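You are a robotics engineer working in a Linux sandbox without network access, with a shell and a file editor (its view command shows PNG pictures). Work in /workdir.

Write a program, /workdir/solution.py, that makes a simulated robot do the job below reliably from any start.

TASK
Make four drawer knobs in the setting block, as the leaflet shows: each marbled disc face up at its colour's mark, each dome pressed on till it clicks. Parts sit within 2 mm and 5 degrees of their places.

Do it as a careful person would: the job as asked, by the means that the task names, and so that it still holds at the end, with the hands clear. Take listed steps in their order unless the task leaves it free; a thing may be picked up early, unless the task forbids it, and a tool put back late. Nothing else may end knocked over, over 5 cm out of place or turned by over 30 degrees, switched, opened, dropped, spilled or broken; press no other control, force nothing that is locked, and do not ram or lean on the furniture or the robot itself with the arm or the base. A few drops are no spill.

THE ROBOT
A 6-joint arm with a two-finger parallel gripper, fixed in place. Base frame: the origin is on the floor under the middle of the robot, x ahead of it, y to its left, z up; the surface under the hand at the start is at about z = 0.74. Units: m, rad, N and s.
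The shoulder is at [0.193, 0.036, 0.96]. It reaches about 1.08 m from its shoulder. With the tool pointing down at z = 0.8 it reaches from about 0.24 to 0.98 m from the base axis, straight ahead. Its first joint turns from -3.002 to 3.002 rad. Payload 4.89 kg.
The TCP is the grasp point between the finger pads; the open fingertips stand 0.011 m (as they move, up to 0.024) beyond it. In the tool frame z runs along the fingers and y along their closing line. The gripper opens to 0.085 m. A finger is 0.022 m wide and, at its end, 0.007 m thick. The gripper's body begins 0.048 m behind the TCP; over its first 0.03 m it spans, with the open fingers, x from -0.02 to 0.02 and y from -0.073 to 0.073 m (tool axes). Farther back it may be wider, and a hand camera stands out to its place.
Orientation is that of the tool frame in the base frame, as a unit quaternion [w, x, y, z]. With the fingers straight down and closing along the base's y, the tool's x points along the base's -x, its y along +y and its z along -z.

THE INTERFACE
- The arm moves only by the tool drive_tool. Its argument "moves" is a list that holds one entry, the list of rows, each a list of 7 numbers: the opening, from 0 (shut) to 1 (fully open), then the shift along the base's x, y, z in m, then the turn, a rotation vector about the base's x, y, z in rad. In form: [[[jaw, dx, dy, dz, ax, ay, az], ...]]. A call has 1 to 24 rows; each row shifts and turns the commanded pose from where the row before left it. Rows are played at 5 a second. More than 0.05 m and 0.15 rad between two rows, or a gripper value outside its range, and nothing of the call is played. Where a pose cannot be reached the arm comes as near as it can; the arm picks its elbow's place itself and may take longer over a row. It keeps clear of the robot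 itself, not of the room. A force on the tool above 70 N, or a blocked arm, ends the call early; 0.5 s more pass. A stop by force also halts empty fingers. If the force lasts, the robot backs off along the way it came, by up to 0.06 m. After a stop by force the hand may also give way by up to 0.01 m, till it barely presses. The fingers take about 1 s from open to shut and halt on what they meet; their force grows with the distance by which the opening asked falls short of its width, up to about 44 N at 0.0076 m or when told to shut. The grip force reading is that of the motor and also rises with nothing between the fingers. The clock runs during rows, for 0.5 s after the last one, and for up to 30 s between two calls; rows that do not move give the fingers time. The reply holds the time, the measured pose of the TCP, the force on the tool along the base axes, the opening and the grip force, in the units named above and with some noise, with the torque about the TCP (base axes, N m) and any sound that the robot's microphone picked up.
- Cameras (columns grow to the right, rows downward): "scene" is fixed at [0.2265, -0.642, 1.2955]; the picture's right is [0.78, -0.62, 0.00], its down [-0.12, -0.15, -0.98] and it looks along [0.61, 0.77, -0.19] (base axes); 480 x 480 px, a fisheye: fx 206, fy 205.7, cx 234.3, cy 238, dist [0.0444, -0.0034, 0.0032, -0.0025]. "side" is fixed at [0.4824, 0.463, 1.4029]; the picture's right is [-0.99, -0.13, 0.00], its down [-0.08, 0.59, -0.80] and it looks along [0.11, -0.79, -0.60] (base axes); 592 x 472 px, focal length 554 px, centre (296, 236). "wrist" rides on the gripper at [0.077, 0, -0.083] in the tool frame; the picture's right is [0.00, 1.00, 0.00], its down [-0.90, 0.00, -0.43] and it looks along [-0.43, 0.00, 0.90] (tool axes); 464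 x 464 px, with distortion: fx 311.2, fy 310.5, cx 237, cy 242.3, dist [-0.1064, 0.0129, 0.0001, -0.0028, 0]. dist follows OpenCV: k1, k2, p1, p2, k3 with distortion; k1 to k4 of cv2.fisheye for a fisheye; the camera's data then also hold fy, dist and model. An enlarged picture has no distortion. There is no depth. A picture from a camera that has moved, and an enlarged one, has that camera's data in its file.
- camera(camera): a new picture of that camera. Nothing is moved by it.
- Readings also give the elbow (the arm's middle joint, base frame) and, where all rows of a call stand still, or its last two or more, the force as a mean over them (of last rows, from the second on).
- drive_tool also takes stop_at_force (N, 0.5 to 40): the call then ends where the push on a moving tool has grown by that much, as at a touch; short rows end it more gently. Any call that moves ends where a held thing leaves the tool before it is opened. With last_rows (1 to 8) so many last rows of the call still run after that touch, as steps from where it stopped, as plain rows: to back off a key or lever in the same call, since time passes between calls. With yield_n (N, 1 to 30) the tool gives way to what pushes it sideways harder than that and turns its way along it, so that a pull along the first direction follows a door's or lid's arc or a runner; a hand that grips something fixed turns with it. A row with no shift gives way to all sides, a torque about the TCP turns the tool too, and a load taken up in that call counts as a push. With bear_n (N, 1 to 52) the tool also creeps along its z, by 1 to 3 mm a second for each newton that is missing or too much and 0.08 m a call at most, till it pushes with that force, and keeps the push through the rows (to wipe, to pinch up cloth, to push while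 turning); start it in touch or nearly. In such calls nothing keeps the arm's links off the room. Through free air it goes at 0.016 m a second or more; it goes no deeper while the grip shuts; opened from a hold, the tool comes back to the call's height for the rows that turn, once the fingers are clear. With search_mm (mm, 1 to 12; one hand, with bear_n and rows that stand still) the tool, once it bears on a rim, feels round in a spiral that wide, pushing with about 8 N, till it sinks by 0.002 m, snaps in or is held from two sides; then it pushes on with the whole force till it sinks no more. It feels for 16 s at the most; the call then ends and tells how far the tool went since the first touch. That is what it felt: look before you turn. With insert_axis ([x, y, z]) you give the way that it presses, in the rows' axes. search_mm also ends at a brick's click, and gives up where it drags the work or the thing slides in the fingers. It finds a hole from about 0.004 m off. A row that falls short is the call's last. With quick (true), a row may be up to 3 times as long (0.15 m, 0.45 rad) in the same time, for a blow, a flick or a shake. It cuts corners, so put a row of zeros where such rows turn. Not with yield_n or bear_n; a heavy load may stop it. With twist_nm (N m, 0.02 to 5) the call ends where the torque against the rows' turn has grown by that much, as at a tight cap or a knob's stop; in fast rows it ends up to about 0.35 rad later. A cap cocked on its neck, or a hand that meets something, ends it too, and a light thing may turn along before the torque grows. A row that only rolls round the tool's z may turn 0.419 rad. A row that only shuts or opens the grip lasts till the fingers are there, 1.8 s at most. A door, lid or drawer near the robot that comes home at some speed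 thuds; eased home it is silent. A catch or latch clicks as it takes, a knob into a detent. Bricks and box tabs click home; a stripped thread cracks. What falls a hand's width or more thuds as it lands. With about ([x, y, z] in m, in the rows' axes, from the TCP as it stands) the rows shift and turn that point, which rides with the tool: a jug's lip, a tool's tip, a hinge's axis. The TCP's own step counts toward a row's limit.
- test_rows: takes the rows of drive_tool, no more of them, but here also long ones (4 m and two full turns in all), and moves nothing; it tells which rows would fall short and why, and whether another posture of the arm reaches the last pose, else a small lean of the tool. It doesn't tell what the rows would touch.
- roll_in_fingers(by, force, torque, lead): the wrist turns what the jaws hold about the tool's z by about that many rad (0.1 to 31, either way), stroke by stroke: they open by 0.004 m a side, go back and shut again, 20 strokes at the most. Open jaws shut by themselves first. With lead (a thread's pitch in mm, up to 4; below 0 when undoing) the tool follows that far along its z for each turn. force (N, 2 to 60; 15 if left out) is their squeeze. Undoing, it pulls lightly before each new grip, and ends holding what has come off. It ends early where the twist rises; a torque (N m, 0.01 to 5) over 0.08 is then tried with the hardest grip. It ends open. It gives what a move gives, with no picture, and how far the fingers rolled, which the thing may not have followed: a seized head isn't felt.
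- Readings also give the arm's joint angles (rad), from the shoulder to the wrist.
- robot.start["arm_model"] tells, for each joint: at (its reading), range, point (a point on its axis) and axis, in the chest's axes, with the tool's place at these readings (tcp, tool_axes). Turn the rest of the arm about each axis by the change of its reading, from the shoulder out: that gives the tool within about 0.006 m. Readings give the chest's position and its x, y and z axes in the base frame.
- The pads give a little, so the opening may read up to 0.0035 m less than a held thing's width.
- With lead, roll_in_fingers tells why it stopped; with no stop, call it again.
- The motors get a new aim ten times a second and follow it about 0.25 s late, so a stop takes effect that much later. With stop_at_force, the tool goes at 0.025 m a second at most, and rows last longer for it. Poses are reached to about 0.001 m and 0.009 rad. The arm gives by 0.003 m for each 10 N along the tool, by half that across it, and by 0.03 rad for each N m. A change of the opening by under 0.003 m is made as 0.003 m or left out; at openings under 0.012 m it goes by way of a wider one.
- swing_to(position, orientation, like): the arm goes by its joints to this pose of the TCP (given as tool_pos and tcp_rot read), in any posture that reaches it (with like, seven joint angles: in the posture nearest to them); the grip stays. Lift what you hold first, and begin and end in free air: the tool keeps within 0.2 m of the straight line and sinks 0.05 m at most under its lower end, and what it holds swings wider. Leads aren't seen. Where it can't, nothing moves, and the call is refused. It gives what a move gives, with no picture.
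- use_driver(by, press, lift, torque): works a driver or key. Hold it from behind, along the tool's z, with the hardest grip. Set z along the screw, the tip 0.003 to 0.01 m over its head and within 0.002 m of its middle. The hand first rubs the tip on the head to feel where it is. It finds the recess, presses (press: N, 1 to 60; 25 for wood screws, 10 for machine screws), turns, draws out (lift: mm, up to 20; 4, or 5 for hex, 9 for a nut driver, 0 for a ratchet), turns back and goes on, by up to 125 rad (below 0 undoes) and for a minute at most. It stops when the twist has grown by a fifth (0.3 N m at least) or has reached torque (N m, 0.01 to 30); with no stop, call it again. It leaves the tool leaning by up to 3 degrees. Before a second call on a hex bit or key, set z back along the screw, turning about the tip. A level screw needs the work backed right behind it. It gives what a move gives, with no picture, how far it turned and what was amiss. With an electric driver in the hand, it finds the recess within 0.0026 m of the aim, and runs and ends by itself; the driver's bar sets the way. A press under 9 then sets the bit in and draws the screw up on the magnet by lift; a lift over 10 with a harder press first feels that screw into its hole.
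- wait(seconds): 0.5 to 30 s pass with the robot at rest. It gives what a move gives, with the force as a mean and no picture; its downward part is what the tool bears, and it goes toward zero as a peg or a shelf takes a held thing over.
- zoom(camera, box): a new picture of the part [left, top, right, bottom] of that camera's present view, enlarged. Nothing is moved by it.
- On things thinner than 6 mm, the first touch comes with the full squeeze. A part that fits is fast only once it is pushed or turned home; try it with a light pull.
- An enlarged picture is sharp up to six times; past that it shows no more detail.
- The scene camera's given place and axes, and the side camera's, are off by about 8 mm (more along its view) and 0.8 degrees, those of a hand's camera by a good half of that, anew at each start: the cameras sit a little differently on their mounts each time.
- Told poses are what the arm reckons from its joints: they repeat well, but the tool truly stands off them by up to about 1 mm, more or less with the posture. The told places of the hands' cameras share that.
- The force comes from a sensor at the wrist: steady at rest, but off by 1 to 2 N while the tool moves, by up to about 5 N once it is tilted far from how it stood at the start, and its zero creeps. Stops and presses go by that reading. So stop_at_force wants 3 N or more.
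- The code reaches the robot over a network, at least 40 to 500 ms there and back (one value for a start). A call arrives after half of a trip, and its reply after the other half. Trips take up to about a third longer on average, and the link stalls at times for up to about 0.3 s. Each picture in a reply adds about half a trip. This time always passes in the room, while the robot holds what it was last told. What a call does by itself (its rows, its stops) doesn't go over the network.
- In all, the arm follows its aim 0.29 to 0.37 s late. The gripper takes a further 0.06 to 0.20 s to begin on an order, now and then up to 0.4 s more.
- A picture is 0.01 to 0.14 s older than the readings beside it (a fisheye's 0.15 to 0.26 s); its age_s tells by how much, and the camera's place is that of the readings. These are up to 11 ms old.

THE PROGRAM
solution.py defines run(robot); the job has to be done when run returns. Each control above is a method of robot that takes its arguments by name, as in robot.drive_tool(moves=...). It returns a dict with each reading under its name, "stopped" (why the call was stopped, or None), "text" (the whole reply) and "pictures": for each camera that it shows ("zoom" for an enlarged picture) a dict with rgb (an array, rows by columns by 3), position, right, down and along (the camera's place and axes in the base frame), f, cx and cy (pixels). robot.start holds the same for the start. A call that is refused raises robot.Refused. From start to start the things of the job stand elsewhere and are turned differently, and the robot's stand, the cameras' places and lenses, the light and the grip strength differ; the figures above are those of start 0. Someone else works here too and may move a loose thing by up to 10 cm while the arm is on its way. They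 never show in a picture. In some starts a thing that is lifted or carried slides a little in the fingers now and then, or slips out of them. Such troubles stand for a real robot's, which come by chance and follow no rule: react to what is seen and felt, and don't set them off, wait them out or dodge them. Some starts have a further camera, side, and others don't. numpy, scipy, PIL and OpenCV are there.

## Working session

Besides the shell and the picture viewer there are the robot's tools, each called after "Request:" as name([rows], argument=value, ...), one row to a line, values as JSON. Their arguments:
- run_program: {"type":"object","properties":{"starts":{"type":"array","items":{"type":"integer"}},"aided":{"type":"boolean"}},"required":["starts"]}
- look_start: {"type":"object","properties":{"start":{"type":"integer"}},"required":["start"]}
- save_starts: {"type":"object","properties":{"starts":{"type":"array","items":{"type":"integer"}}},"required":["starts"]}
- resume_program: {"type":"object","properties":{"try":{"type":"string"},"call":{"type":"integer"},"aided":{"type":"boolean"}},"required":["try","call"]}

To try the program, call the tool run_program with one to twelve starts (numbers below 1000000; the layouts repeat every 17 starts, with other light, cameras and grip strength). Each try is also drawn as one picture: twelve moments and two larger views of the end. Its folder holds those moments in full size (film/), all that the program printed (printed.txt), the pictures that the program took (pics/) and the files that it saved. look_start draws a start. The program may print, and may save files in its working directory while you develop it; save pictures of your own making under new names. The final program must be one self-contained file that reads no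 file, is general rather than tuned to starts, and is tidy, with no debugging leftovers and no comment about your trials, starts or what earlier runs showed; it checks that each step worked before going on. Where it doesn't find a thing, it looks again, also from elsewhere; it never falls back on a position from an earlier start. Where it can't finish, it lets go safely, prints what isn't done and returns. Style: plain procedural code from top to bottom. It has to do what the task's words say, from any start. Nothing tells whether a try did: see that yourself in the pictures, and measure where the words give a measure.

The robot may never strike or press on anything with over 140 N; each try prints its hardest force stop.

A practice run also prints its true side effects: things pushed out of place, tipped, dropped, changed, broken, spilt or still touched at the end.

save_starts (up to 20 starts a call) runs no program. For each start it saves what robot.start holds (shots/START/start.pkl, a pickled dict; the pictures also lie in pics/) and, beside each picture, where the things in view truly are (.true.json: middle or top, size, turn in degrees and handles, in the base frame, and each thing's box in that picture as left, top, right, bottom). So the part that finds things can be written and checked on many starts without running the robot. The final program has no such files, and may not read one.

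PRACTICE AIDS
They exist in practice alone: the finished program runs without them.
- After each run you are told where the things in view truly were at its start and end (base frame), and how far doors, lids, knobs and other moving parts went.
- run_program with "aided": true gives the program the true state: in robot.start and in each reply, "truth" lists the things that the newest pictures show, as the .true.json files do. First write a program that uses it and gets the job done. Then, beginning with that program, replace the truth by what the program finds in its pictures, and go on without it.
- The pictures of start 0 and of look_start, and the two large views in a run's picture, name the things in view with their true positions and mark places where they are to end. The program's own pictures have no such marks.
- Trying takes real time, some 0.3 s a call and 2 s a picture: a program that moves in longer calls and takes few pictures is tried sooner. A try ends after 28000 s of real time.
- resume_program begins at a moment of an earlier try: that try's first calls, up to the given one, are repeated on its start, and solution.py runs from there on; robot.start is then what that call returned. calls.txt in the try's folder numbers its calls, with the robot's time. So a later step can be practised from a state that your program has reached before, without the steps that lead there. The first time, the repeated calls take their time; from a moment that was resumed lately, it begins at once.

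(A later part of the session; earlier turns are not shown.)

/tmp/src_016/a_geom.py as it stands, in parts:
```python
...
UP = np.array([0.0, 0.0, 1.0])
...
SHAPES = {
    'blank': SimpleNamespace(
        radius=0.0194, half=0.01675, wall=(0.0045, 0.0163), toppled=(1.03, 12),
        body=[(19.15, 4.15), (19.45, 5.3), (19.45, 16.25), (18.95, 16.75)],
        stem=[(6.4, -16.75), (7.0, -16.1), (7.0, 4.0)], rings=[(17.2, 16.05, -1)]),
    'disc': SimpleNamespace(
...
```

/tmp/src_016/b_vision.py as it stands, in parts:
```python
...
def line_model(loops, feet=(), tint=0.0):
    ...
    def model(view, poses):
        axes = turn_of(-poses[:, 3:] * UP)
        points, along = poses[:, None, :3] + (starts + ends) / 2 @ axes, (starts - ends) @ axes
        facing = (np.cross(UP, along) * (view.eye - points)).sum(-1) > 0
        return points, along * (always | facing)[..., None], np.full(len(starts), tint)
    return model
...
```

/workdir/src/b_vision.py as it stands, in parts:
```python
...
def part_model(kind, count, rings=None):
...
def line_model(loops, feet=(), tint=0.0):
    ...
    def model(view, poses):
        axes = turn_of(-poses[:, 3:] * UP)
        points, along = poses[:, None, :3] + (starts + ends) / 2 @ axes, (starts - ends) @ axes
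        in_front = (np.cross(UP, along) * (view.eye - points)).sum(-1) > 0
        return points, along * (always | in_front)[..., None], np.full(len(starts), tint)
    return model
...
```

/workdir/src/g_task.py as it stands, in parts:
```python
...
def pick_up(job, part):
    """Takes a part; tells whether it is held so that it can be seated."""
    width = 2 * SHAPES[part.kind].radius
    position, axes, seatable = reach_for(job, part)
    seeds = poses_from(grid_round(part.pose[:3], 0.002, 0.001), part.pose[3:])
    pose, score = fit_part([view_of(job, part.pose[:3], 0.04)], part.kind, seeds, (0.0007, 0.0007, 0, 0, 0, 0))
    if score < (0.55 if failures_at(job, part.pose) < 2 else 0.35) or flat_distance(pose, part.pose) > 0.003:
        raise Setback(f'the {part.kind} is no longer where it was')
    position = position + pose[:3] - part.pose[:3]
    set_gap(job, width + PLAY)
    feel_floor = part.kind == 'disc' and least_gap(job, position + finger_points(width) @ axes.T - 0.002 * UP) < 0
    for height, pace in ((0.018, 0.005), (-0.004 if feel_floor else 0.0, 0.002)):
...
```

```bash
cd /workdir && python - <<'E'
import re
p='src/g_task.py'; s=open(p).read()
s=s.replace("    width, model = 2 * SHAPES[part.kind].radius, part_model(part.kind, 72)\n","    width = 2 * SHAPES[part.kind].radius\n"); open(p,'w').write(s)
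p='src/b_vision.py'; s=open(p).read()
s=s.replace("        facing = (np.cross(UP, along)","        in_front = (np.cross(UP, along)").replace("(always | facing)","(always | in_front)"); open(p,'w').write(s)
E
dev/build.sh; python dev/lint.py; cat src/c_find.py src/d_room.py
```

```text
1656 solution.py
unused ['run']
survey unused set() missing {'setback'} shadow set()
fit_all unused set() missing {'setback'} shadow set()
long [] lines 1656
[] None
# ---------------------------------------------------------------- finding things in views

def fit_level(views, model, seeds, jitter, tolerances):
    """The best pose of a level thing near the seeds, and the share of its edges that show."""
    if not len(seeds):
        return None, 0.0
    pose = refine(views, model, search(views, model, np.array(seeds), jitter, tolerances)[0], jitter)
    return pose, support(views, model, pose[None], tolerances[-1])[0]


def find_block(views, top, holes):
    """Seeks the block wherever two patches of colour lie one pitch apart."""
    seeds = []
    for view in views:
        spots = []
        for mask in colour_masks(view).values():
            _, _, stats, centres = cv2.connectedComponentsWithStats(mask.astype(np.uint8))
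            places = on_plane(view, centres, top)
            areas = stats[:, cv2.CC_STAT_AREA] * (np.linalg.norm(places - view.eye, axis=1) / view.f) ** 2
            spots += list(places[(areas > 80e-6) & (areas < 1500e-6)])
        for a, b in itertools.permutations(spots, 2):
            if 0.048 < flat_distance(a, b) < 0.076:
                frame = np.r_[a, math.atan2(b[1] - a[1], b[0] - a[0])]
                seeds += [np.r_[from_frame(frame, (-x, -MARK_Y, 0)), frame[3]] for x in HOLE_X[:3]]
    return fit_level(views, block_model(holes, border=True), seeds, (0.003, 0.003, 0, 0.04), (0.004, 0.002))


def browner_than_table(views, places, margin):
    """Tells for each place whether the views that show it show wood or brass there."""
    votes = 0
    for view in views:
        row, column, inside = pixel_index(view, project(view, places))
        brown = blueness(view)[row, column] < np.quantile(blueness(view), 0.7) - margin
        votes = votes + inside * np.where(brown, 1, -1)
    return votes > 0


def find_outline(views, centre, reach, yaws, taken):
    """Seeks a board's outline in the midst of every stretch of wood but the taken places."""
    places = grid_round(centre, reach, 0.01)
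    wood = browner_than_table(views, places + BOARD_HEIGHT * UP, 0.1)
    free = cv2.blur(wood.astype(np.float32), (9, 9)) > 0.6
    for place in taken:
        free &= flat_distance(places, place) > 0.1
    seeds = [np.r_[place, yaw] for place in places[free] for yaw in yaws]
    model = line_model([rectangle(BOARD_X, BOARD_Y, 0.7 * BOARD_HEIGHT, 0.024)], tint=-0.12)
    return fit_level(views, model, seeds, (0.004, 0.004, 0, 0.05), (0.005, 0.003))


def name_boards(views, outlines):
    """Tells the two boards apart, and which way each is turned, by what stands on them."""
    def best_turn(name, outline):
        discs = [circle((x, y, PEG_TOP + 0.004), SHAPES['disc'].radius) for x, y in PEGS[name]]
        model = line_model(board_details(name) + (discs if name == 'rack' else []))
        poses = outline + np.array([(0, 0, 0, 0), (0, 0, 0, math.pi)])
        scores = support(views, model, poses, 0.003)
        return poses[scores.argmax()], scores.max()

    choices = [{name: best_turn(name, outline) for name, outline in zip(names, outlines)}
               for names in itertools.permutations(PEGS)]
    best = max(choices, key=lambda choice: sum(score for _, score in choice.values()))
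    return {name: pose for name, (pose, _) in best.items()}


def find_leaflet(views, centre, way):
    """Seeks the leaflet round a place, with its print turned roughly toward the viewer."""
    seeds = [np.r_[place, yaw] for place in grid_round(centre, 0.36, 0.02).reshape(-1, 3)
             for yaw in way - math.pi / 2 + np.arange(-0.9, 0.91, 0.1)]
    return fit_level(views, leaflet_model(), seeds, (0.008, 0.008, 0, 0.04), (0.012, 0.006, 0.003))


def tilted_axes(tilt, count):
    return heading(np.arange(count) * 2 * math.pi / count) * math.sin(tilt) + UP * math.cos(tilt)


def resting_height(kind, axes):
    """How high a part's middle stands over its lowest point."""
    shape = SHAPES[kind]
    radius, height = np.array(shape.body + shape.stem).T / 1000
    upward = unit(np.asarray(axes))[..., 2:]
    return (radius * np.sqrt(1 - np.minimum(upward ** 2, 1)) - height * upward).max(-1)


def poses_from(middles, axes):
    """Every pairing of the middles with the axes."""
    middles, axes = np.reshape(middles, (-1, 3)), np.reshape(axes, (-1, 3))
    return np.c_[np.repeat(middles, len(axes), 0), np.tile(axes, (len(middles), 1))]


def spot_parts(views, kind, centre, reach):
    """Rough poses and scores of what may be parts of this kind round a place on the table."""
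    places = grid_round(centre, reach, 0.004).reshape(-1, 3)
    seeds = []
    for axes, lifts in ((UP, (0, 0.01, 0.02, 0.034)), (tilted_axes(*SHAPES[kind].toppled), (0.004,))):
        for lift in lifts:
            middles = places + (lift + resting_height(kind, axes).max()) * UP
            shown = np.all([pixel_index(view, project(view, middles))[2] for view in views], 0)
            if kind == 'blank':
                shown &= browner_than_table(views, middles, 0.2)
            seeds.append(poses_from(middles[shown], axes))
    seeds = np.concatenate(seeds)
    if not len(seeds):
        return []
    poses = search(views, part_model(kind, 20), seeds, (0.002, 0.002, 0.004, 0.2, 0.2, 0.2),
                   (0.002, 0.001), keep=12, apart=0.015)
    poses[:, 3:] = unit(poses[:, 3:])
    found = []
    for pose, score in zip(poses, support(views, part_model(kind, 40), poses, 0.001)):
        if all(flat_distance(pose, other) > 0.024 for other, _ in found):
            found.append((pose, score))
    return found


def fit_part(views, kind, seeds, jitter=COARSE, outline=part_model):
    """The best pose of a round part near the seeds, and the share of its edges that show."""
    model = outline(kind, 72)
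    poses = search(views, outline(kind, 32), seeds, jitter, (0.0015, 0.0007), keep=20)[:3]
    poses = np.array([refine(views, model, pose, jitter) for pose in poses])
    poses[:, 3:] = unit(poses[:, 3:])
    scores = support(views, model, poses, 0.0003)
    return poses[scores.argmax()], scores.max()


def seeds_round(kind, rough):
    """Poses of any tilt whose wall lies about where that of the rough pose does."""
    axes = [[UP], tilted_axes(0.4, 8), tilted_axes(1.03, 16)]
    if kind != 'disc':
        axes += [[-UP], tilted_axes(1.57, 16)]
    wall = np.mean(SHAPES[kind].wall)
    step = 0.002 if kind == 'disc' else 0.003
    places = [grid_round(rough[:3] + wall * rough[3:] + z * UP, 0.006, step)
              for z in np.arange(-0.009, 0.0091, step)]
    seeds = poses_from(places, np.concatenate([*axes, [rough[3:]]]))
    seeds[:, :3] -= wall * seeds[:, 3:]
    return seeds


def face_of(views, pose, radius=0.012):
    """How much of each colour a round face shows, and how strongly it is marbled."""
    points = grid_round(0 * UP, radius, 0.0004).reshape(-1, 3)
    points = pose[:3] + points[flat_distance(points, UP) < radius] @ frame_about(pose[3:]).T
    shares = [colour_shares(view, points) for view in views]
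    marbling = max(np.ptp(np.quantile(log_image(view)[pixel_index(view, project(view, points))[:2]],
                                      (0.1, 0.95), axis=0), axis=0).max() for view in views)
    return {name: np.mean([share[name] for share in shares]) for name in HUES}, marbling


def facing(view, pose):
    """The cosine between a part's axis and the way to the camera."""
    return unit(view.eye - pose[:3]) @ pose[3:]


def shows_bare_table(view, spot):
    """Tells whether a view has no edge longer than that of a speck."""
    smooth = cv2.GaussianBlur(log_image(view), (0, 0), 2)
    slope = np.hypot(*np.gradient(smooth, axis=(0, 1))).max(-1)
    stats = cv2.connectedComponentsWithStats((slope > 0.012).astype(np.uint8))[2]
    return stats[1:, 2:4].max(initial=0) * np.linalg.norm(spot - view.eye) / view.f < 0.014


# ---------------------------------------------------------------- room to move
# What is in the way is kept as upright columns: x, y, turn, half length, half width, rounding
# and top.  The robot is a set of balls: x, y, z and radius.

def box_column(frame, xs, ys, height):
    x, y, top = from_frame(frame, (np.mean(xs), np.mean(ys), height))
    return x, y, frame[3], np.ptp(xs) / 2, np.ptp(ys) / 2, 0, top


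def round_column(top, radius):
    return top[0], top[1], 0, 0, 0, radius, top[2]


def seated_pose(job, kind, hole):
    rim = 2 * SHAPES['blank'].half - HOLE_DEPTH
    foot = {'blank': -HOLE_DEPTH, 'disc': rim - CUP_DEPTH, 'dome': rim - CUP_DEPTH + 2 * SHAPES['disc'].half}
    return np.r_[from_frame(job.block, (HOLE_X[hole], 0, foot[kind] + SHAPES[kind].half)), UP]


def columns_of(job):
    """The table, then all that is known to stand on it."""
    columns = [round_column(job.table * UP, 9.0)]
    if job.block is not None:
        columns.append(box_column(job.block, BLOCK_X, BLOCK_Y, 0))
    for kind, hole in job.done:
        columns.append(round_column(seated_pose(job, kind, hole)[:3] + SHAPES[kind].half * UP,
                                    SHAPES[kind].radius))
    for name, board in job.boards.items():
        columns.append(box_column(board, BOARD_X, BOARD_Y, BOARD_HEIGHT))
        columns += [round_column(from_frame(board, (x, y, PEG_TOP)), PEG_RADIUS) for x, y in PEGS[name]]
        if name == 'rack':
            columns.append(box_column(board, RACK_X, RACK_Y, RACK_TOP))
    if job.leaflet is not None:
        xs = -LEAFLET_HALF_WIDTH - 0.01, LEAFLET_HALF_WIDTH + 0.01
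        columns += [box_column(job.leaflet, xs, (LEAFLET_LEAN * k / 6 - 0.005, LEAFLET_DEPTH),
                               LEAFLET_HEIGHT * (k + 1) / 6) for k in range(6)]
    for kind, pose in job.loose:
        columns.append(round_column(pose[:3] + resting_height(kind, -pose[3:]) * UP,
                                    SHAPES[kind].radius + 0.001 + 0.004 * flat_distance(pose[3:], UP)))
    return np.array(columns)


def column_gaps(columns, points):
    """How far each point lies beside and above each column."""
    x, y = points[..., :1] - columns[:, 0], points[..., 1:2] - columns[:, 1]
    c, s = np.cos(columns[:, 2]), np.sin(columns[:, 2])
    beside = np.hypot(np.maximum(abs(x * c + y * s) - columns[:, 3], 0),
                      np.maximum(abs(y * c - x * s) - columns[:, 4], 0)) - columns[:, 5]
    return beside, points[..., 2:] - columns[:, 6]


def least_gap(job, points):
    """How near some points come to the table or anything on it; below zero if they are inside."""
    beside, above = column_gaps(columns_of(job), points)
    return np.maximum(np.where(beside > 0, beside, -1), above).min()


def closeness(columns, points, radii):
    """For each set of balls, a cost that grows near the columns and is infinite at a touch."""
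    beside, above = column_gaps(columns, points)
    direct = np.hypot(np.maximum(beside, 0), np.maximum(above, 0)) - radii[:, None]
    gaps = np.maximum(direct, 3 * (above - radii[:, None])).min(1)
    return np.where(gaps < 0.0012, np.inf, 2 * np.maximum(1 - gaps / 0.006, 0) ** 2).sum(1)


def room_inside(job, points, place):
    """How far points lie inside the stretch between the robot and its work, which is free of walls."""
    known = [job.shoulder + 0.15 * heading(np.arange(8) * math.pi / 4), [place[:3]]]
    known += [from_frame(board, rectangle(BOARD_X, BOARD_Y)) for board in job.boards.values()]
    if job.block is not None:
        known.append(from_frame(job.block, rectangle(BLOCK_X, BLOCK_Y)))
    if job.leaflet is not None:
        known.append(from_frame(job.leaflet, [(-0.15, 0.08, 0), (0.15, 0.08, 0)]))
    ways = heading(np.arange(36) * math.pi / 18).T
    return ((np.concatenate(known) @ ways).max(0) + 0.09 - points @ ways).min(-1)


def fingertip(gap):
    """How far the fingers end beyond the TCP."""
    return math.sqrt(0.0571 ** 2 - (gap / 2 - 0.006) ** 2) - 0.03258


def finger_points(gap):
    """Points on the ends of the fingers, at this gap and opened by the play."""
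    sides = [(0, gap / 2), (0.012, gap / 2)]
    sides += [(back, (gap + PLAY) / 2 + 0.0075 + back / 3) for back in (0, 0.006, 0.012, 0.02)]
    return np.array([(x, sign * y, fingertip(gap) - back) for back, y in sides for sign in (-1, 1)
                     for x in np.linspace(-PAD_HALF_WIDTH, PAD_HALF_WIDTH, 4)])


def hand_balls(gap):
    knuckles = [(0, sign * y, z, radius) for sign in (-1, 1)
                for y, z, radius in ((gap / 2 + 0.022, -0.025, 0.021), (gap / 4 + 0.035, -0.058, 0.026))]
    body = [(0, 0, z, 0.047) for z in (-0.105, -0.145, -0.19)]
    return np.array(knuckles + body + [(0.082, 0, -0.094, 0.038), (0, 0, -HAND_LENGTH, 0.065)])


def arm_posture(job, positions, axes):
    """For poses of the tool: a cost of the posture (infinite out of reach) and points on the arm."""
    wrist = positions - HAND_LENGTH * axes[:, :, 2] - job.shoulder
    pan = (np.arctan2(wrist[:, 1], wrist[:, 0])
           - np.arcsin(np.minimum(WRIST_OFFSET / flat_distance(wrist, 0 * UP), 1)))
    ahead, left = heading(pan), heading(pan + math.pi / 2)
    back = unit(np.cross(left, axes[:, :, 2]))
    knee = wrist + WRIST_LENGTH * back
    end = knee - WRIST_OFFSET * left
    span = np.linalg.norm(end, axis=1)
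    lean = np.arctan2((end * ahead).sum(1), end[:, 2]) - np.arccos(np.clip(
        (UPPER_ARM ** 2 + span ** 2 - FOREARM ** 2) / (2 * UPPER_ARM * span), -1, 1))
    elbow = UPPER_ARM * (np.sin(lean)[:, None] * ahead + np.cos(lean)[:, None] * UP)
    roll = np.arccos(np.clip((back * axes[:, :, 0]).sum(1), -1, 1))
    reached = (0.165 < span) & (span < UPPER_ARM + FOREARM - 0.008) & (roll < 2.85) & (axes[:, 2, 2] < -0.3)
    cost = 0.1 * roll ** 2 + 5 * np.maximum(-0.22 - lean, 0) + 20 * abs(span - np.clip(span, 0.21, 0.77))
    return np.where(reached, cost, np.inf), np.stack([knee, end, 0.7 * end + 0.3 * elbow], 1) + job.shoulder


def pose_costs(job, positions, axes, gap, place):
    """How awkward poses of the tool near a place are; infinite if out of reach or in touch."""
    costs, arm = arm_posture(job, positions, axes)
    columns, hand, fingers = columns_of(job), hand_balls(gap), finger_points(gap)
    radii = np.r_[hand[:, 3], np.full(arm.shape[1], 0.065)]
    todo = np.flatnonzero(np.isfinite(costs))
    for some in (todo[k:k + 500] for k in range(0, len(todo), 500)):
        turned = axes[some].transpose(0, 2, 1)
        balls = np.concatenate([positions[some, None] + hand[:, :3] @ turned, arm[some]], 1)
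        allowed = room_inside(job, balls, place) > radii
        allowed[:, len(hand):] |= arm[some, :, 2] - radii[-1] > job.table + CLUTTER_HEIGHT
        near = column_gaps(columns, positions[some])[0].min(0) < 0.07
        costs[some] += np.where(allowed.all(1), closeness(columns, balls, radii), np.inf)
        costs[some] += closeness(columns[near], positions[some, None] + fingers @ turned, 0 * fingers[:, 0])
    return costs


def room_round(job, places):
    return column_gaps(columns_of(job)[1:], places)[0].min(-1)


def free_spots(job):
    """Places between the robot and its work where a part may be set down, best first."""
    places = grid_round(np.r_[job.block[:2], job.table], 0.4, 0.02).reshape(-1, 3)
    room, out = room_round(job, places), flat_distance(places, job.shoulder)
    costs = abs(room - 0.11) + 0.1 * flat_distance(places, job.block) + np.maximum(0.42 - out, 0)
    costs[(room < 0.075) | (room_inside(job, places, job.block) < 0.12)] = np.inf
    spots = []
    while len(spots) < 6 and np.isfinite(costs.min()):
        spots.append(places[costs.argmin()])
        costs[flat_distance(places, spots[-1]) < 0.06] = np.inf
    return spots
```

```bash
cd /workdir && cat src/e_arm.py src/f_survey.py
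```

```text
# ---------------------------------------------------------------- moving and looking

def note_reading(job, reading):
    job.reading = reading
    job.position = np.array(reading['tool_pos'])
    job.axes = Rotation.from_quat(np.roll(reading['tcp_rot'], -1)).as_matrix()
    job.force = np.array(reading.get('mean force', reading['contact_force']))


def drive(job, steps, **options):
    """Plays steps (shift and turn) with the present grip; tells whether they were stopped.

    The tool stands up to a joint's step off the commanded place, so that is kept track of as aim."""
    for first in range(0, len(steps), 24):
        way = np.cumsum(steps[first:first + 24], 0).round(4)
        rows = [[job.opening, *step] for step in np.diff(way, axis=0, prepend=0).tolist()]
        note_reading(job, job.robot.drive_tool(moves=[rows], **options))
        if any(word in str(job.reading.get('heard')) for word in ('snap', 'click')):
            job.clicked |= {hole for hole in ready_holes(job, 'dome')
                            if flat_distance(job.position, seated_pose(job, 'dome', hole)) < 0.02}
        job.aim = job.aim + way[-1, :3]
        miss = job.position - job.aim
        job.aim += miss * np.where(abs(miss) > 0.0015, 1, 0.2 * way.any())
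        if job.held and job.reading['finger_gap'] < 2 * SHAPES[job.held].radius - 0.006:
            job.last_seen, job.held = job.position, None
            job.falls.append(job.position)
            raise Setback('the part slipped from the fingers')
        if job.reading['stopped'] or 'out of reach' in job.reading['text']:
            return True
    return False


def rest(job, rows=2):
    drive(job, [np.zeros(6)] * rows)


def set_gap(job, gap):
    if job.opening != gap / FULL_GAP:
        job.opening = gap / FULL_GAP
        rest(job, 1)


def steps_through(positions, axes):
    return list(np.c_[np.diff(positions, axis=0), rotvec_of(axes[1:] @ axes[:-1].transpose(0, 2, 1))])


def straight_steps(shift, turn=0 * UP, pace=0.02):
    count = math.ceil(max(np.linalg.norm(shift) / pace, np.linalg.norm(turn) / 0.1, 1e-6))
    return [np.r_[shift, turn] / count] * count


def move_straight(job, position, axes=None, pace=0.02, **options):
    """Goes to a pose along a line, by pace a row; tells whether it was stopped on the way."""
    turn = 0 * UP if axes is None else rotvec_of(axes @ job.axes.T)
    return drive(job, straight_steps(position - job.aim, turn, pace), **options)


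def trim(job, position, sideways_only=False):
    """Brings the tool over a place with the wrist joints alone, whose steps are the finest."""
    for _ in range(3):
        knee, end, _ = arm_posture(job, job.position[None], job.axes[None])[1][0]
        joints = unit(np.array([job.position - HAND_LENGTH * job.axes[:, 2], end]) - knee)
        levers = np.cross(joints, job.position - knee)
        counts = np.rint(np.linalg.lstsq(levers.T[:2], (position - job.position)[:2])[0] / JOINT_STEP)
        turns = np.clip(counts, -4, 4) * (1, not sideways_only) * JOINT_STEP
        if not turns.any():
            return
        drive(job, [np.r_[turns @ levers, turns @ joints]])


def in_reach(job, steps):
    reply = job.robot.test_rows(moves=[[[job.opening, *map(float, step)] for step in steps]])
    return 'fall short' not in reply['text']


def bearing(job, place):
    return math.atan2(place[1] - job.shoulder[1], place[0] - job.shoulder[0])


def tool_axes(yaw, pitch=0.0):
    """The tool pointing down, the camera behind it as seen along yaw, the fingers pitched ahead."""
    return turn_of(np.multiply.outer(yaw, UP)) @ turn_of((0, math.pi - pitch, 0))


def polar_pose(job, position, axes):
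    """Bearing, distance and height, the tool's yaw from that bearing, and its lean."""
    lean = unit(np.cross(-UP, axes[:, 2])) * angle_between(-UP, axes[:, 2])
    behind = turn_of(-lean) @ axes[:, 0]
    yaw, way = math.atan2(-behind[1], -behind[0]), bearing(job, position)
    return np.r_[way, flat_distance(position, job.shoulder), position[2], wrap(yaw - way),
                 lean @ turn_of(yaw * UP)]


def arc_to(job, position, axes, count):
    """Poses on the way round the robot from where the tool is to another pose."""
    way = np.linspace(polar_pose(job, job.aim, job.axes), polar_pose(job, position, axes), count + 1)
    positions = job.shoulder * (1, 1, 0) + heading(way[:, 0]) * way[:, 1:2] + way[:, 2:3] * UP
    return positions, turn_of((way[:, :1] + way[:, 3:4]) * UP) @ turn_of(way[:, 4:]) @ tool_axes(0.0)


def safe_heights(job, positions, axes):
    """The heights of the TCP at which the hand clears all parts and the block.

    A part is carried no higher than it has to be, so that it stays near if it falls."""
    gap = job.reading['finger_gap']
    balls = np.r_[hand_balls(gap), np.pad(finger_points(gap), ((0, 0), (0, 1)))]
    depth = (balls[:, 3] - axes[..., 2, :] @ balls[:, :3].T).max(-1)
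    if not job.held:
        return job.table + TRAVEL_HEIGHT + depth
    depth = np.maximum(depth, resting_height(job.held, axes @ job.grip[3:]) - axes[..., 2, :] @ job.grip[:3])
    columns = columns_of(job)
    near = column_gaps(columns, positions + axes @ job.grip[:3])[0] < 0.04
    return np.maximum((near * columns[:, 6]).max(-1), job.table + LOOSE_HEIGHT) + 0.01 + depth


def raised(job, positions, axes):
    return positions + np.maximum(safe_heights(job, positions, axes) - positions[..., 2], 0)[..., None] * UP


def travel(job, position, axes, then=None):
    """Goes to a pose, or to the safe height over it, if that and the place then are in reach; tells if it did."""
    goal = raised(job, position, axes)
    positions, turns = arc_to(job, goal, axes, 20)
    hand, columns = hand_balls(job.reading['finger_gap']), columns_of(job)
    for lift in np.arange(0, 0.3, 0.01):
        level = safe_heights(job, positions, turns).max() + lift
        positions[:, 2] = np.maximum(positions[:, 2], level)
        balls = positions[:, None] + hand[:, :3] @ turns.transpose(0, 2, 1)
        if np.isfinite(closeness(columns, balls, hand[:, 3] + 0.01)
                       + closeness(columns, arm_posture(job, positions, turns)[1], np.full(3, 0.07))).all():
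            break
    arc, rise, sink = steps_through(positions, turns), positions[0] - job.aim, goal - positions[-1]
    ends = [np.r_[shift, 0 * UP] for shift in (rise, sink, (position if then is None else then) - goal)]
    if not in_reach(job, ends[:1] + arc + ends[1:]):
        return False
    lengths = np.linalg.norm(np.reshape(arc, (-1, 2, 3)), axis=-1).max(0) * len(arc)
    positions, turns = arc_to(job, goal, axes, math.ceil(max(*lengths / (0.02 if job.held else 0.03, 0.12), 1)))
    positions[:, 2] = np.maximum(positions[:, 2], level)
    steps, still = steps_through(positions, turns), [np.zeros(6)]
    if rise[2] > 0.0005:
        steps = straight_steps(rise) + still + steps
    if sink[2] < -0.0005:
        steps += still + straight_steps(sink)
    if drive(job, steps + still) and job.reading['stopped']:
        raise Setback('the arm met something on its way')
    return np.linalg.norm(goal - job.position) < 0.006


def travel_to_best(job, positions, axes, costs, then=None):
    """Travels to the cheapest of some poses that the arm can reach; gives its index, or None."""
    costs = costs.copy()
    for _ in range(10):
        best = costs.argmin()
        if np.isinf(costs[best]):
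            break
        if travel(job, positions[best], axes[best], None if then is None else then[best]):
            return best
        costs[np.linalg.norm(axes - axes[best], axis=(1, 2)) < 0.3] = np.inf
    return None


def wide_view(job):
    rows, columns = job.lens['rgb'].shape[:2]
    return make_view(job.robot.zoom(camera='wrist', box=[0, 0, columns, rows])['pictures']['zoom'], job.mount)


def view_of(job, place, reach):
    """An enlarged view of what lies within reach of a place."""
    lens = job.lens
    local = ((place - job.position) @ job.axes - job.camera_place) @ job.camera_axes
    matrix = np.array([[lens['f'], 0, lens['cx']], [0, lens.get('fy', lens['f']), lens['cy']], [0, 0, 1]])
    pixel = cv2.projectPoints(local[None], 0 * UP, 0 * UP, matrix, lens.get('dist'))[0].ravel()
    size = np.array(lens['rgb'].shape[1::-1])
    half = np.clip(reach * lens['f'] / local[2], size.max() / 12, size.min() / 2)
    pixel = np.clip(pixel, half, size - half)
    box = [int(value) for value in (*(pixel - half), *(pixel + half))]
    return make_view(job.robot.zoom(camera='wrist', box=box)['pictures']['zoom'], job.mount)


def views_round(job, place, reach, stances):
    """Views of a place, each as near as there is room to its stance: the turn from the robot's
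    line of sight, the camera's distance, its slant from straight above, and the tool's pitch."""
    turns = np.arange(-14, 15) * 0.16
    yaws, used, views = bearing(job, place) + turns, {}, []
    for turn, distance, slant, pitch in stances:
        axes = tool_axes(yaws, pitch)
        eyes = place + distance * (math.cos(slant) * UP - math.sin(slant) * heading(yaws))
        positions = raised(job, eyes - axes @ job.camera_place, axes)
        costs = pose_costs(job, positions, axes, job.reading['finger_gap'], place) + abs(turns - turn)
        best = travel_to_best(job, positions, axes, costs + used.get(slant, 0))
        if best is not None:
            used[slant] = used.get(slant, 0) + 4 * np.maximum(1 - abs(turns - turns[best]), 0)
            views.append(view_of(job, place, reach))
    if len(views) < min(len(stances), 2):
        raise Setback('there is no room to look')
    return views


# ---------------------------------------------------------------- learning the workplace

def on_table(job, place):
    return np.r_[place[:2], job.table]


def open_holes(job, kind='blank'):
    return [hole for hole in range(len(HOLE_X)) if (kind, hole) not in job.done]


def ready_holes(job, kind):
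    """The holes where this kind of part comes next."""
    under = {'disc': 'blank', 'dome': 'disc'}.get(kind)
    return [hole for hole in open_holes(job, kind) if under is None or (under, hole) in job.done]


def seek_block(job):
    """Finds the block from high up: first by turning the wrist alone, then from other places."""
    first, out = bearing(job, job.position), flat_distance(job.position, job.shoulder)
    for swing in (0, -0.4, 0.4, -0.8, 0.8):
        position = job.shoulder + heading(first + swing) * (0.48 if swing else np.clip(out, 0.48, 0.7))
        position[2] = job.table + 0.36
        for turn, pitch in ((0, 0.1), (1.1, 0.3), (-1.1, 0.3), (-2.1, 0.2), (0, 0.45), (2.1, 0.2)):
            if travel(job, position, tool_axes(first + swing + turn, pitch)):
                block, score = find_block([wide_view(job)], job.table + BLOCK_HEIGHT, open_holes(job))
                if score > 0.72:
                    job.block = block
                    return
    raise Setback('the setting block was not found')


def calibrate(job):
    """Finds how the camera truly sits, the block's exact pose and its colours, from four views."""
    stances = ((0.96, 0.2, 0.4, 0), (0, 0.23, 0.48, 0), (0, 0.215, 0.89, 0.5), (-0.96, 0.2, 0.4, 0))
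    views = views_round(job, job.block[:3], 0.13, stances)
    model, edges = block_model(open_holes(job)), []
    seeds = [np.r_[place, job.block[3]] for z in (-0.012, -0.006, 0, 0.006, 0.012)
             for place in grid_round(job.block[:3] + z * UP, 0.024, 0.003).reshape(-1, 3)]
    for view in views:
        pose, score = fit_level([view], model, seeds, (0.002, 0.002, 0.003, 0.02), (0.002, 0.001))
        if score < 0.5 or len(views) < len(stances):
            raise Setback('the setting block is not where it was seen')
        edges.append(nearest_edges(view, model, pose, 2))
    fit = least_squares(
        lambda x: np.concatenate([edge_errors(make_view(view.picture, x[:6]), model, x[6:], found)
                                  for view, found in zip(views, edges)]),
        np.r_[job.mount, job.block], loss='cauchy', f_scale=0.4, x_scale=1e-3).x
    views = [make_view(view.picture, fit[:6]) for view in views]
    if min(support([view], model, fit[None, 6:], 0.0005)[0] for view in views) < 0.5:
        raise Setback('the views of the setting block do not agree')
    job.mount, job.block, job.table = fit[:6], fit[6:], fit[8] - BLOCK_HEIGHT
    marks = [face_of(views, np.r_[from_frame(job.block, (x, MARK_Y, 0)), UP], 0.005)[0] for x in HOLE_X]
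    job.colours = max(itertools.permutations(HUES),
                      key=lambda names: sum(mark[name] for mark, name in zip(marks, names)))


def map_work(job, spread):
    """Finds the leaflet and the two boards round the block."""
    way, centre = bearing(job, job.block), on_table(job, job.block)
    out = max(0.5, flat_distance(centre, job.shoulder) - 0.15)
    far, near = [], []
    for swings, pitch, views in (((-1, 0, 1), 0.45, far), ((1, 0, -1), 0.12, near)):
        for swing in swings:
            position = on_table(job, job.shoulder) + heading(way + 0.3 * swing) * out + 0.36 * UP
            if travel(job, position, tool_axes(way + spread * swing, pitch)):
                views.append(wide_view(job))
    leaflet, score = find_leaflet(far or near, centre + 0.15 * heading(way), way)
    job.leaflet = leaflet if score > 0.45 else None
    outlines = []
    for _ in PEGS:
        outline, score = find_outline(near + far, centre, 0.5, np.arange(0, math.pi, 0.12), [centre, *outlines])
        if score < 0.35:
            raise Setback('a board was not found')
        outlines.append(outline)
    job.boards = name_boards(near + far, outlines)


def find_block_again(job):
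    """Looks where the block is now; tells whether it has been moved."""
    corners = rectangle(BLOCK_X, BLOCK_Y)
    before = from_frame(job.block, corners)
    views = views_round(job, job.block[:3], 0.26, ((0, 0.36, 0.3, 0.05),))
    block, score = find_block(views, job.block[2], open_holes(job))
    if score > 0.6:
        job.block = block
    else:
        seek_block(job)
    views = views_round(job, job.block[:3], 0.14, ((0, 0.26, 0.25, 0.05),))
    job.block, _ = fit_level(views, block_model(open_holes(job)), [job.block], (0.003, 0.003, 0, 0.02),
                             (0.002, 0.001))
    return flat_distance(before, from_frame(job.block, corners)).max() > 0.002


def look_over(job, kind, centre):
    """Notes the boards and loose parts round a place; gives the likely parts of one kind."""
    set_gap(job, FULL_GAP)
    views = views_round(job, centre, 0.18, ((0.64, 0.35, 0.45, 0.2), (-0.64, 0.35, 0.45, 0.2)))
    for name, board in job.boards.items():
        if flat_distance(board, centre) < 0.12:
            others = [job.block] + [pose for other, pose in job.boards.items() if other != name]
            outline, score = find_outline(views, board[:3], 0.15, board[3] + np.arange(-0.6, 0.61, 0.12), others)
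            if score > 0.4:
                job.boards[name], _ = fit_level(views, board_model(name), [outline], (0.002, 0.002, 0, 0.02),
                                                (0.002, 0.001))
    job.loose = [part for part in job.loose if flat_distance(part[1], centre) > 0.2]
    likely = []
    for sought in [k for k in SHAPES if k == kind or (HOME[k] == HOME[kind] and open_holes(job, k))]:
        found = [(pose, score - doubt_at(job, views, sought, pose))
                 for pose, score in spot_parts(views, sought, centre, 0.19)]
        found.sort(key=lambda entry: -entry[1])
        job.loose += [(sought, pose) for pose, score in found[:len(open_holes(job, sought))] if score > 0.56]
        if sought == kind:
            likely = [(0.25 * failures_at(job, pose) - score, pose) for pose, score in found if score > 0.44]
    return [pose for _, pose in sorted(likely, key=lambda entry: entry[0])]


def doubt_at(job, views, kind, pose):
    """What speaks against a part that seems to lie here: other things in its place, or its looks."""
    if job.leaflet is not None:
        x, y, _ = to_frame(job.leaflet, pose[:3])
        if abs(x) < LEAFLET_HALF_WIDTH + 0.3 * y and y > -0.005:
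            return 1.0
    others = [other for _, other in job.loose] + [seated_pose(job, *entry) for entry in job.done if entry[0] == kind]
    if any(flat_distance(pose, other) < 0.016 for other in others):
        return 1.0
    hover = hover_of(job, kind, pose)
    doubt = min(20 * abs(hover - np.clip(hover, -0.017 if kind == 'blank' else -0.004, 0.004)), 0.3)
    if any(flat_distance(pose, seated_pose(job, *entry)) < 0.011 for entry in job.done):
        doubt += 1.0 if kind == 'disc' else 0.15
    if kind == 'disc':
        shares = face_of(views, pose)[0]
        doubt += 0.3 * all(abs(facing(view, pose)) < 0.4 for view in views)
        doubt -= 0.3 * min(max(shares[job.colours[hole]] for hole in open_holes(job, kind)), 0.6)
    return doubt


def failures_at(job, place):
    return sum(flat_distance(place, other) < 0.02 for other in job.failures)


def hover_of(job, kind, pose):
    """How far a part in this pose would float over what bears it; below zero if sunk into it."""
    shape = SHAPES[kind]
    ring = heading(np.arange(36) * math.pi / 18) @ frame_about(pose[3:]).T
    points = np.concatenate([pose[:3] + (radius * ring + height * pose[3:]) / 1000
                             for radius, height in shape.body + (shape.stem or [(8, -1000 * shape.half)])])
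    return least_gap(job, points)


def dome_way_up(job, views, pose):
    """Tells a dome's top from its base, by a further view from across its axis and by how it would rest."""
    stance = (0, 0.22, 1.05, 0.4) if abs(pose[5]) > 0.5 else (0, 0.21, 0.05, 0)
    views = views + views_round(job, pose[:3], 0.045, [stance])
    first = fit_part(views, 'dome', seeds_round('dome', pose))
    twin = np.r_[first[0][:3] + 2 * np.mean(SHAPES['dome'].wall) * first[0][3:], -first[0][3:]]
    return max(first, fit_part(views, 'dome', twin[None], FINE),
               key=lambda fit: fit[1] - 30 * min(abs(hover_of(job, 'dome', fit[0])), 0.004))


def disc_way_up(job, views, first, rough):
    """Tells a disc's marbled face from its plain back; gives its fit and the holes that it may belong to."""
    plain = [without_marbling(view, rough[:3]) for view in views]
    level = [grid_round(on_table(job, rough) + (floor + SHAPES['disc'].half) * UP, 0.015, 0.0015)
             for floor in (0, BOARD_HEIGHT, PEG_TOP, BLOCK_HEIGHT)]
    pose, score = max(first, fit_part(plain, 'disc', seeds_round('disc', rough), FINE),
                      fit_part(views, 'disc', poses_from(level, UP), (0.001, 0.001, 0.001, 0, 0, 0)),
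                      key=lambda fit: fit[1])
    if sum(facing(view, pose) for view in views) < 0:
        pose = pose * (1, 1, 1, -1, -1, -1)
    shares, marbling = face_of([max(views, key=lambda view: facing(view, pose))], pose)
    colour = max(shares, key=shares.get)
    if marbling > 0.5 and 0.3 < shares[colour] < 0.97:
        return pose, score, [job.colours.index(colour)]
    return pose * (1, 1, 1, -1, -1, -1), score, open_holes(job, 'disc') if score > 0.72 and marbling < 0.7 else []


def inspect(job, kind, rough):
    """Looks closely at what may be a part; gives its exact pose and its hole, or None."""
    set_gap(job, FULL_GAP)
    views = views_round(job, rough[:3], 0.045, ((-0.64, 0.225, 0.7, 0), (0.64, 0.225, 0.7, 0)))
    job.loose = [part for part in job.loose if flat_distance(part[1], rough) > 0.02]
    pose, score = fit_part(views, kind, seeds_round(kind, rough), FINE if kind == 'disc' else COARSE)
    holes = open_holes(job, kind)
    if kind == 'dome' and score > 0.45:
        pose, score = dome_way_up(job, views, pose)
    if kind == 'disc':
        pose, score, holes = disc_way_up(job, views, (pose, score), rough)
    if abs(pose[5]) > math.cos(0.07):
        pose[3:] = UP * np.sign(pose[5])
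    hover = hover_of(job, kind, pose)
    if -0.002 < hover < 0:
        pose[2] -= hover
    holes = [hole for hole in holes if hole in ready_holes(job, kind)]
    if score < 0.55 or hover < -0.017 or not holes:
        return None
    hole = max(holes, key=lambda hole: flat_distance(pose, seated_pose(job, kind, hole)))
    return SimpleNamespace(kind=kind, pose=pose, hole=hole)


def bare_spot(job):
    """A stretch of the table that has been seen to be free, for setting parts down."""
    if job.spot is not None and room_round(job, job.spot) > 0.06:
        return job.spot
    for spot in free_spots(job):
        with contextlib.suppress(Setback):
            if shows_bare_table(views_round(job, spot, 0.05, ((0, 0.26, 0.1, 0),))[0], spot):
                job.spot = spot
                return spot
    raise Setback('there is no free place on the table')
```

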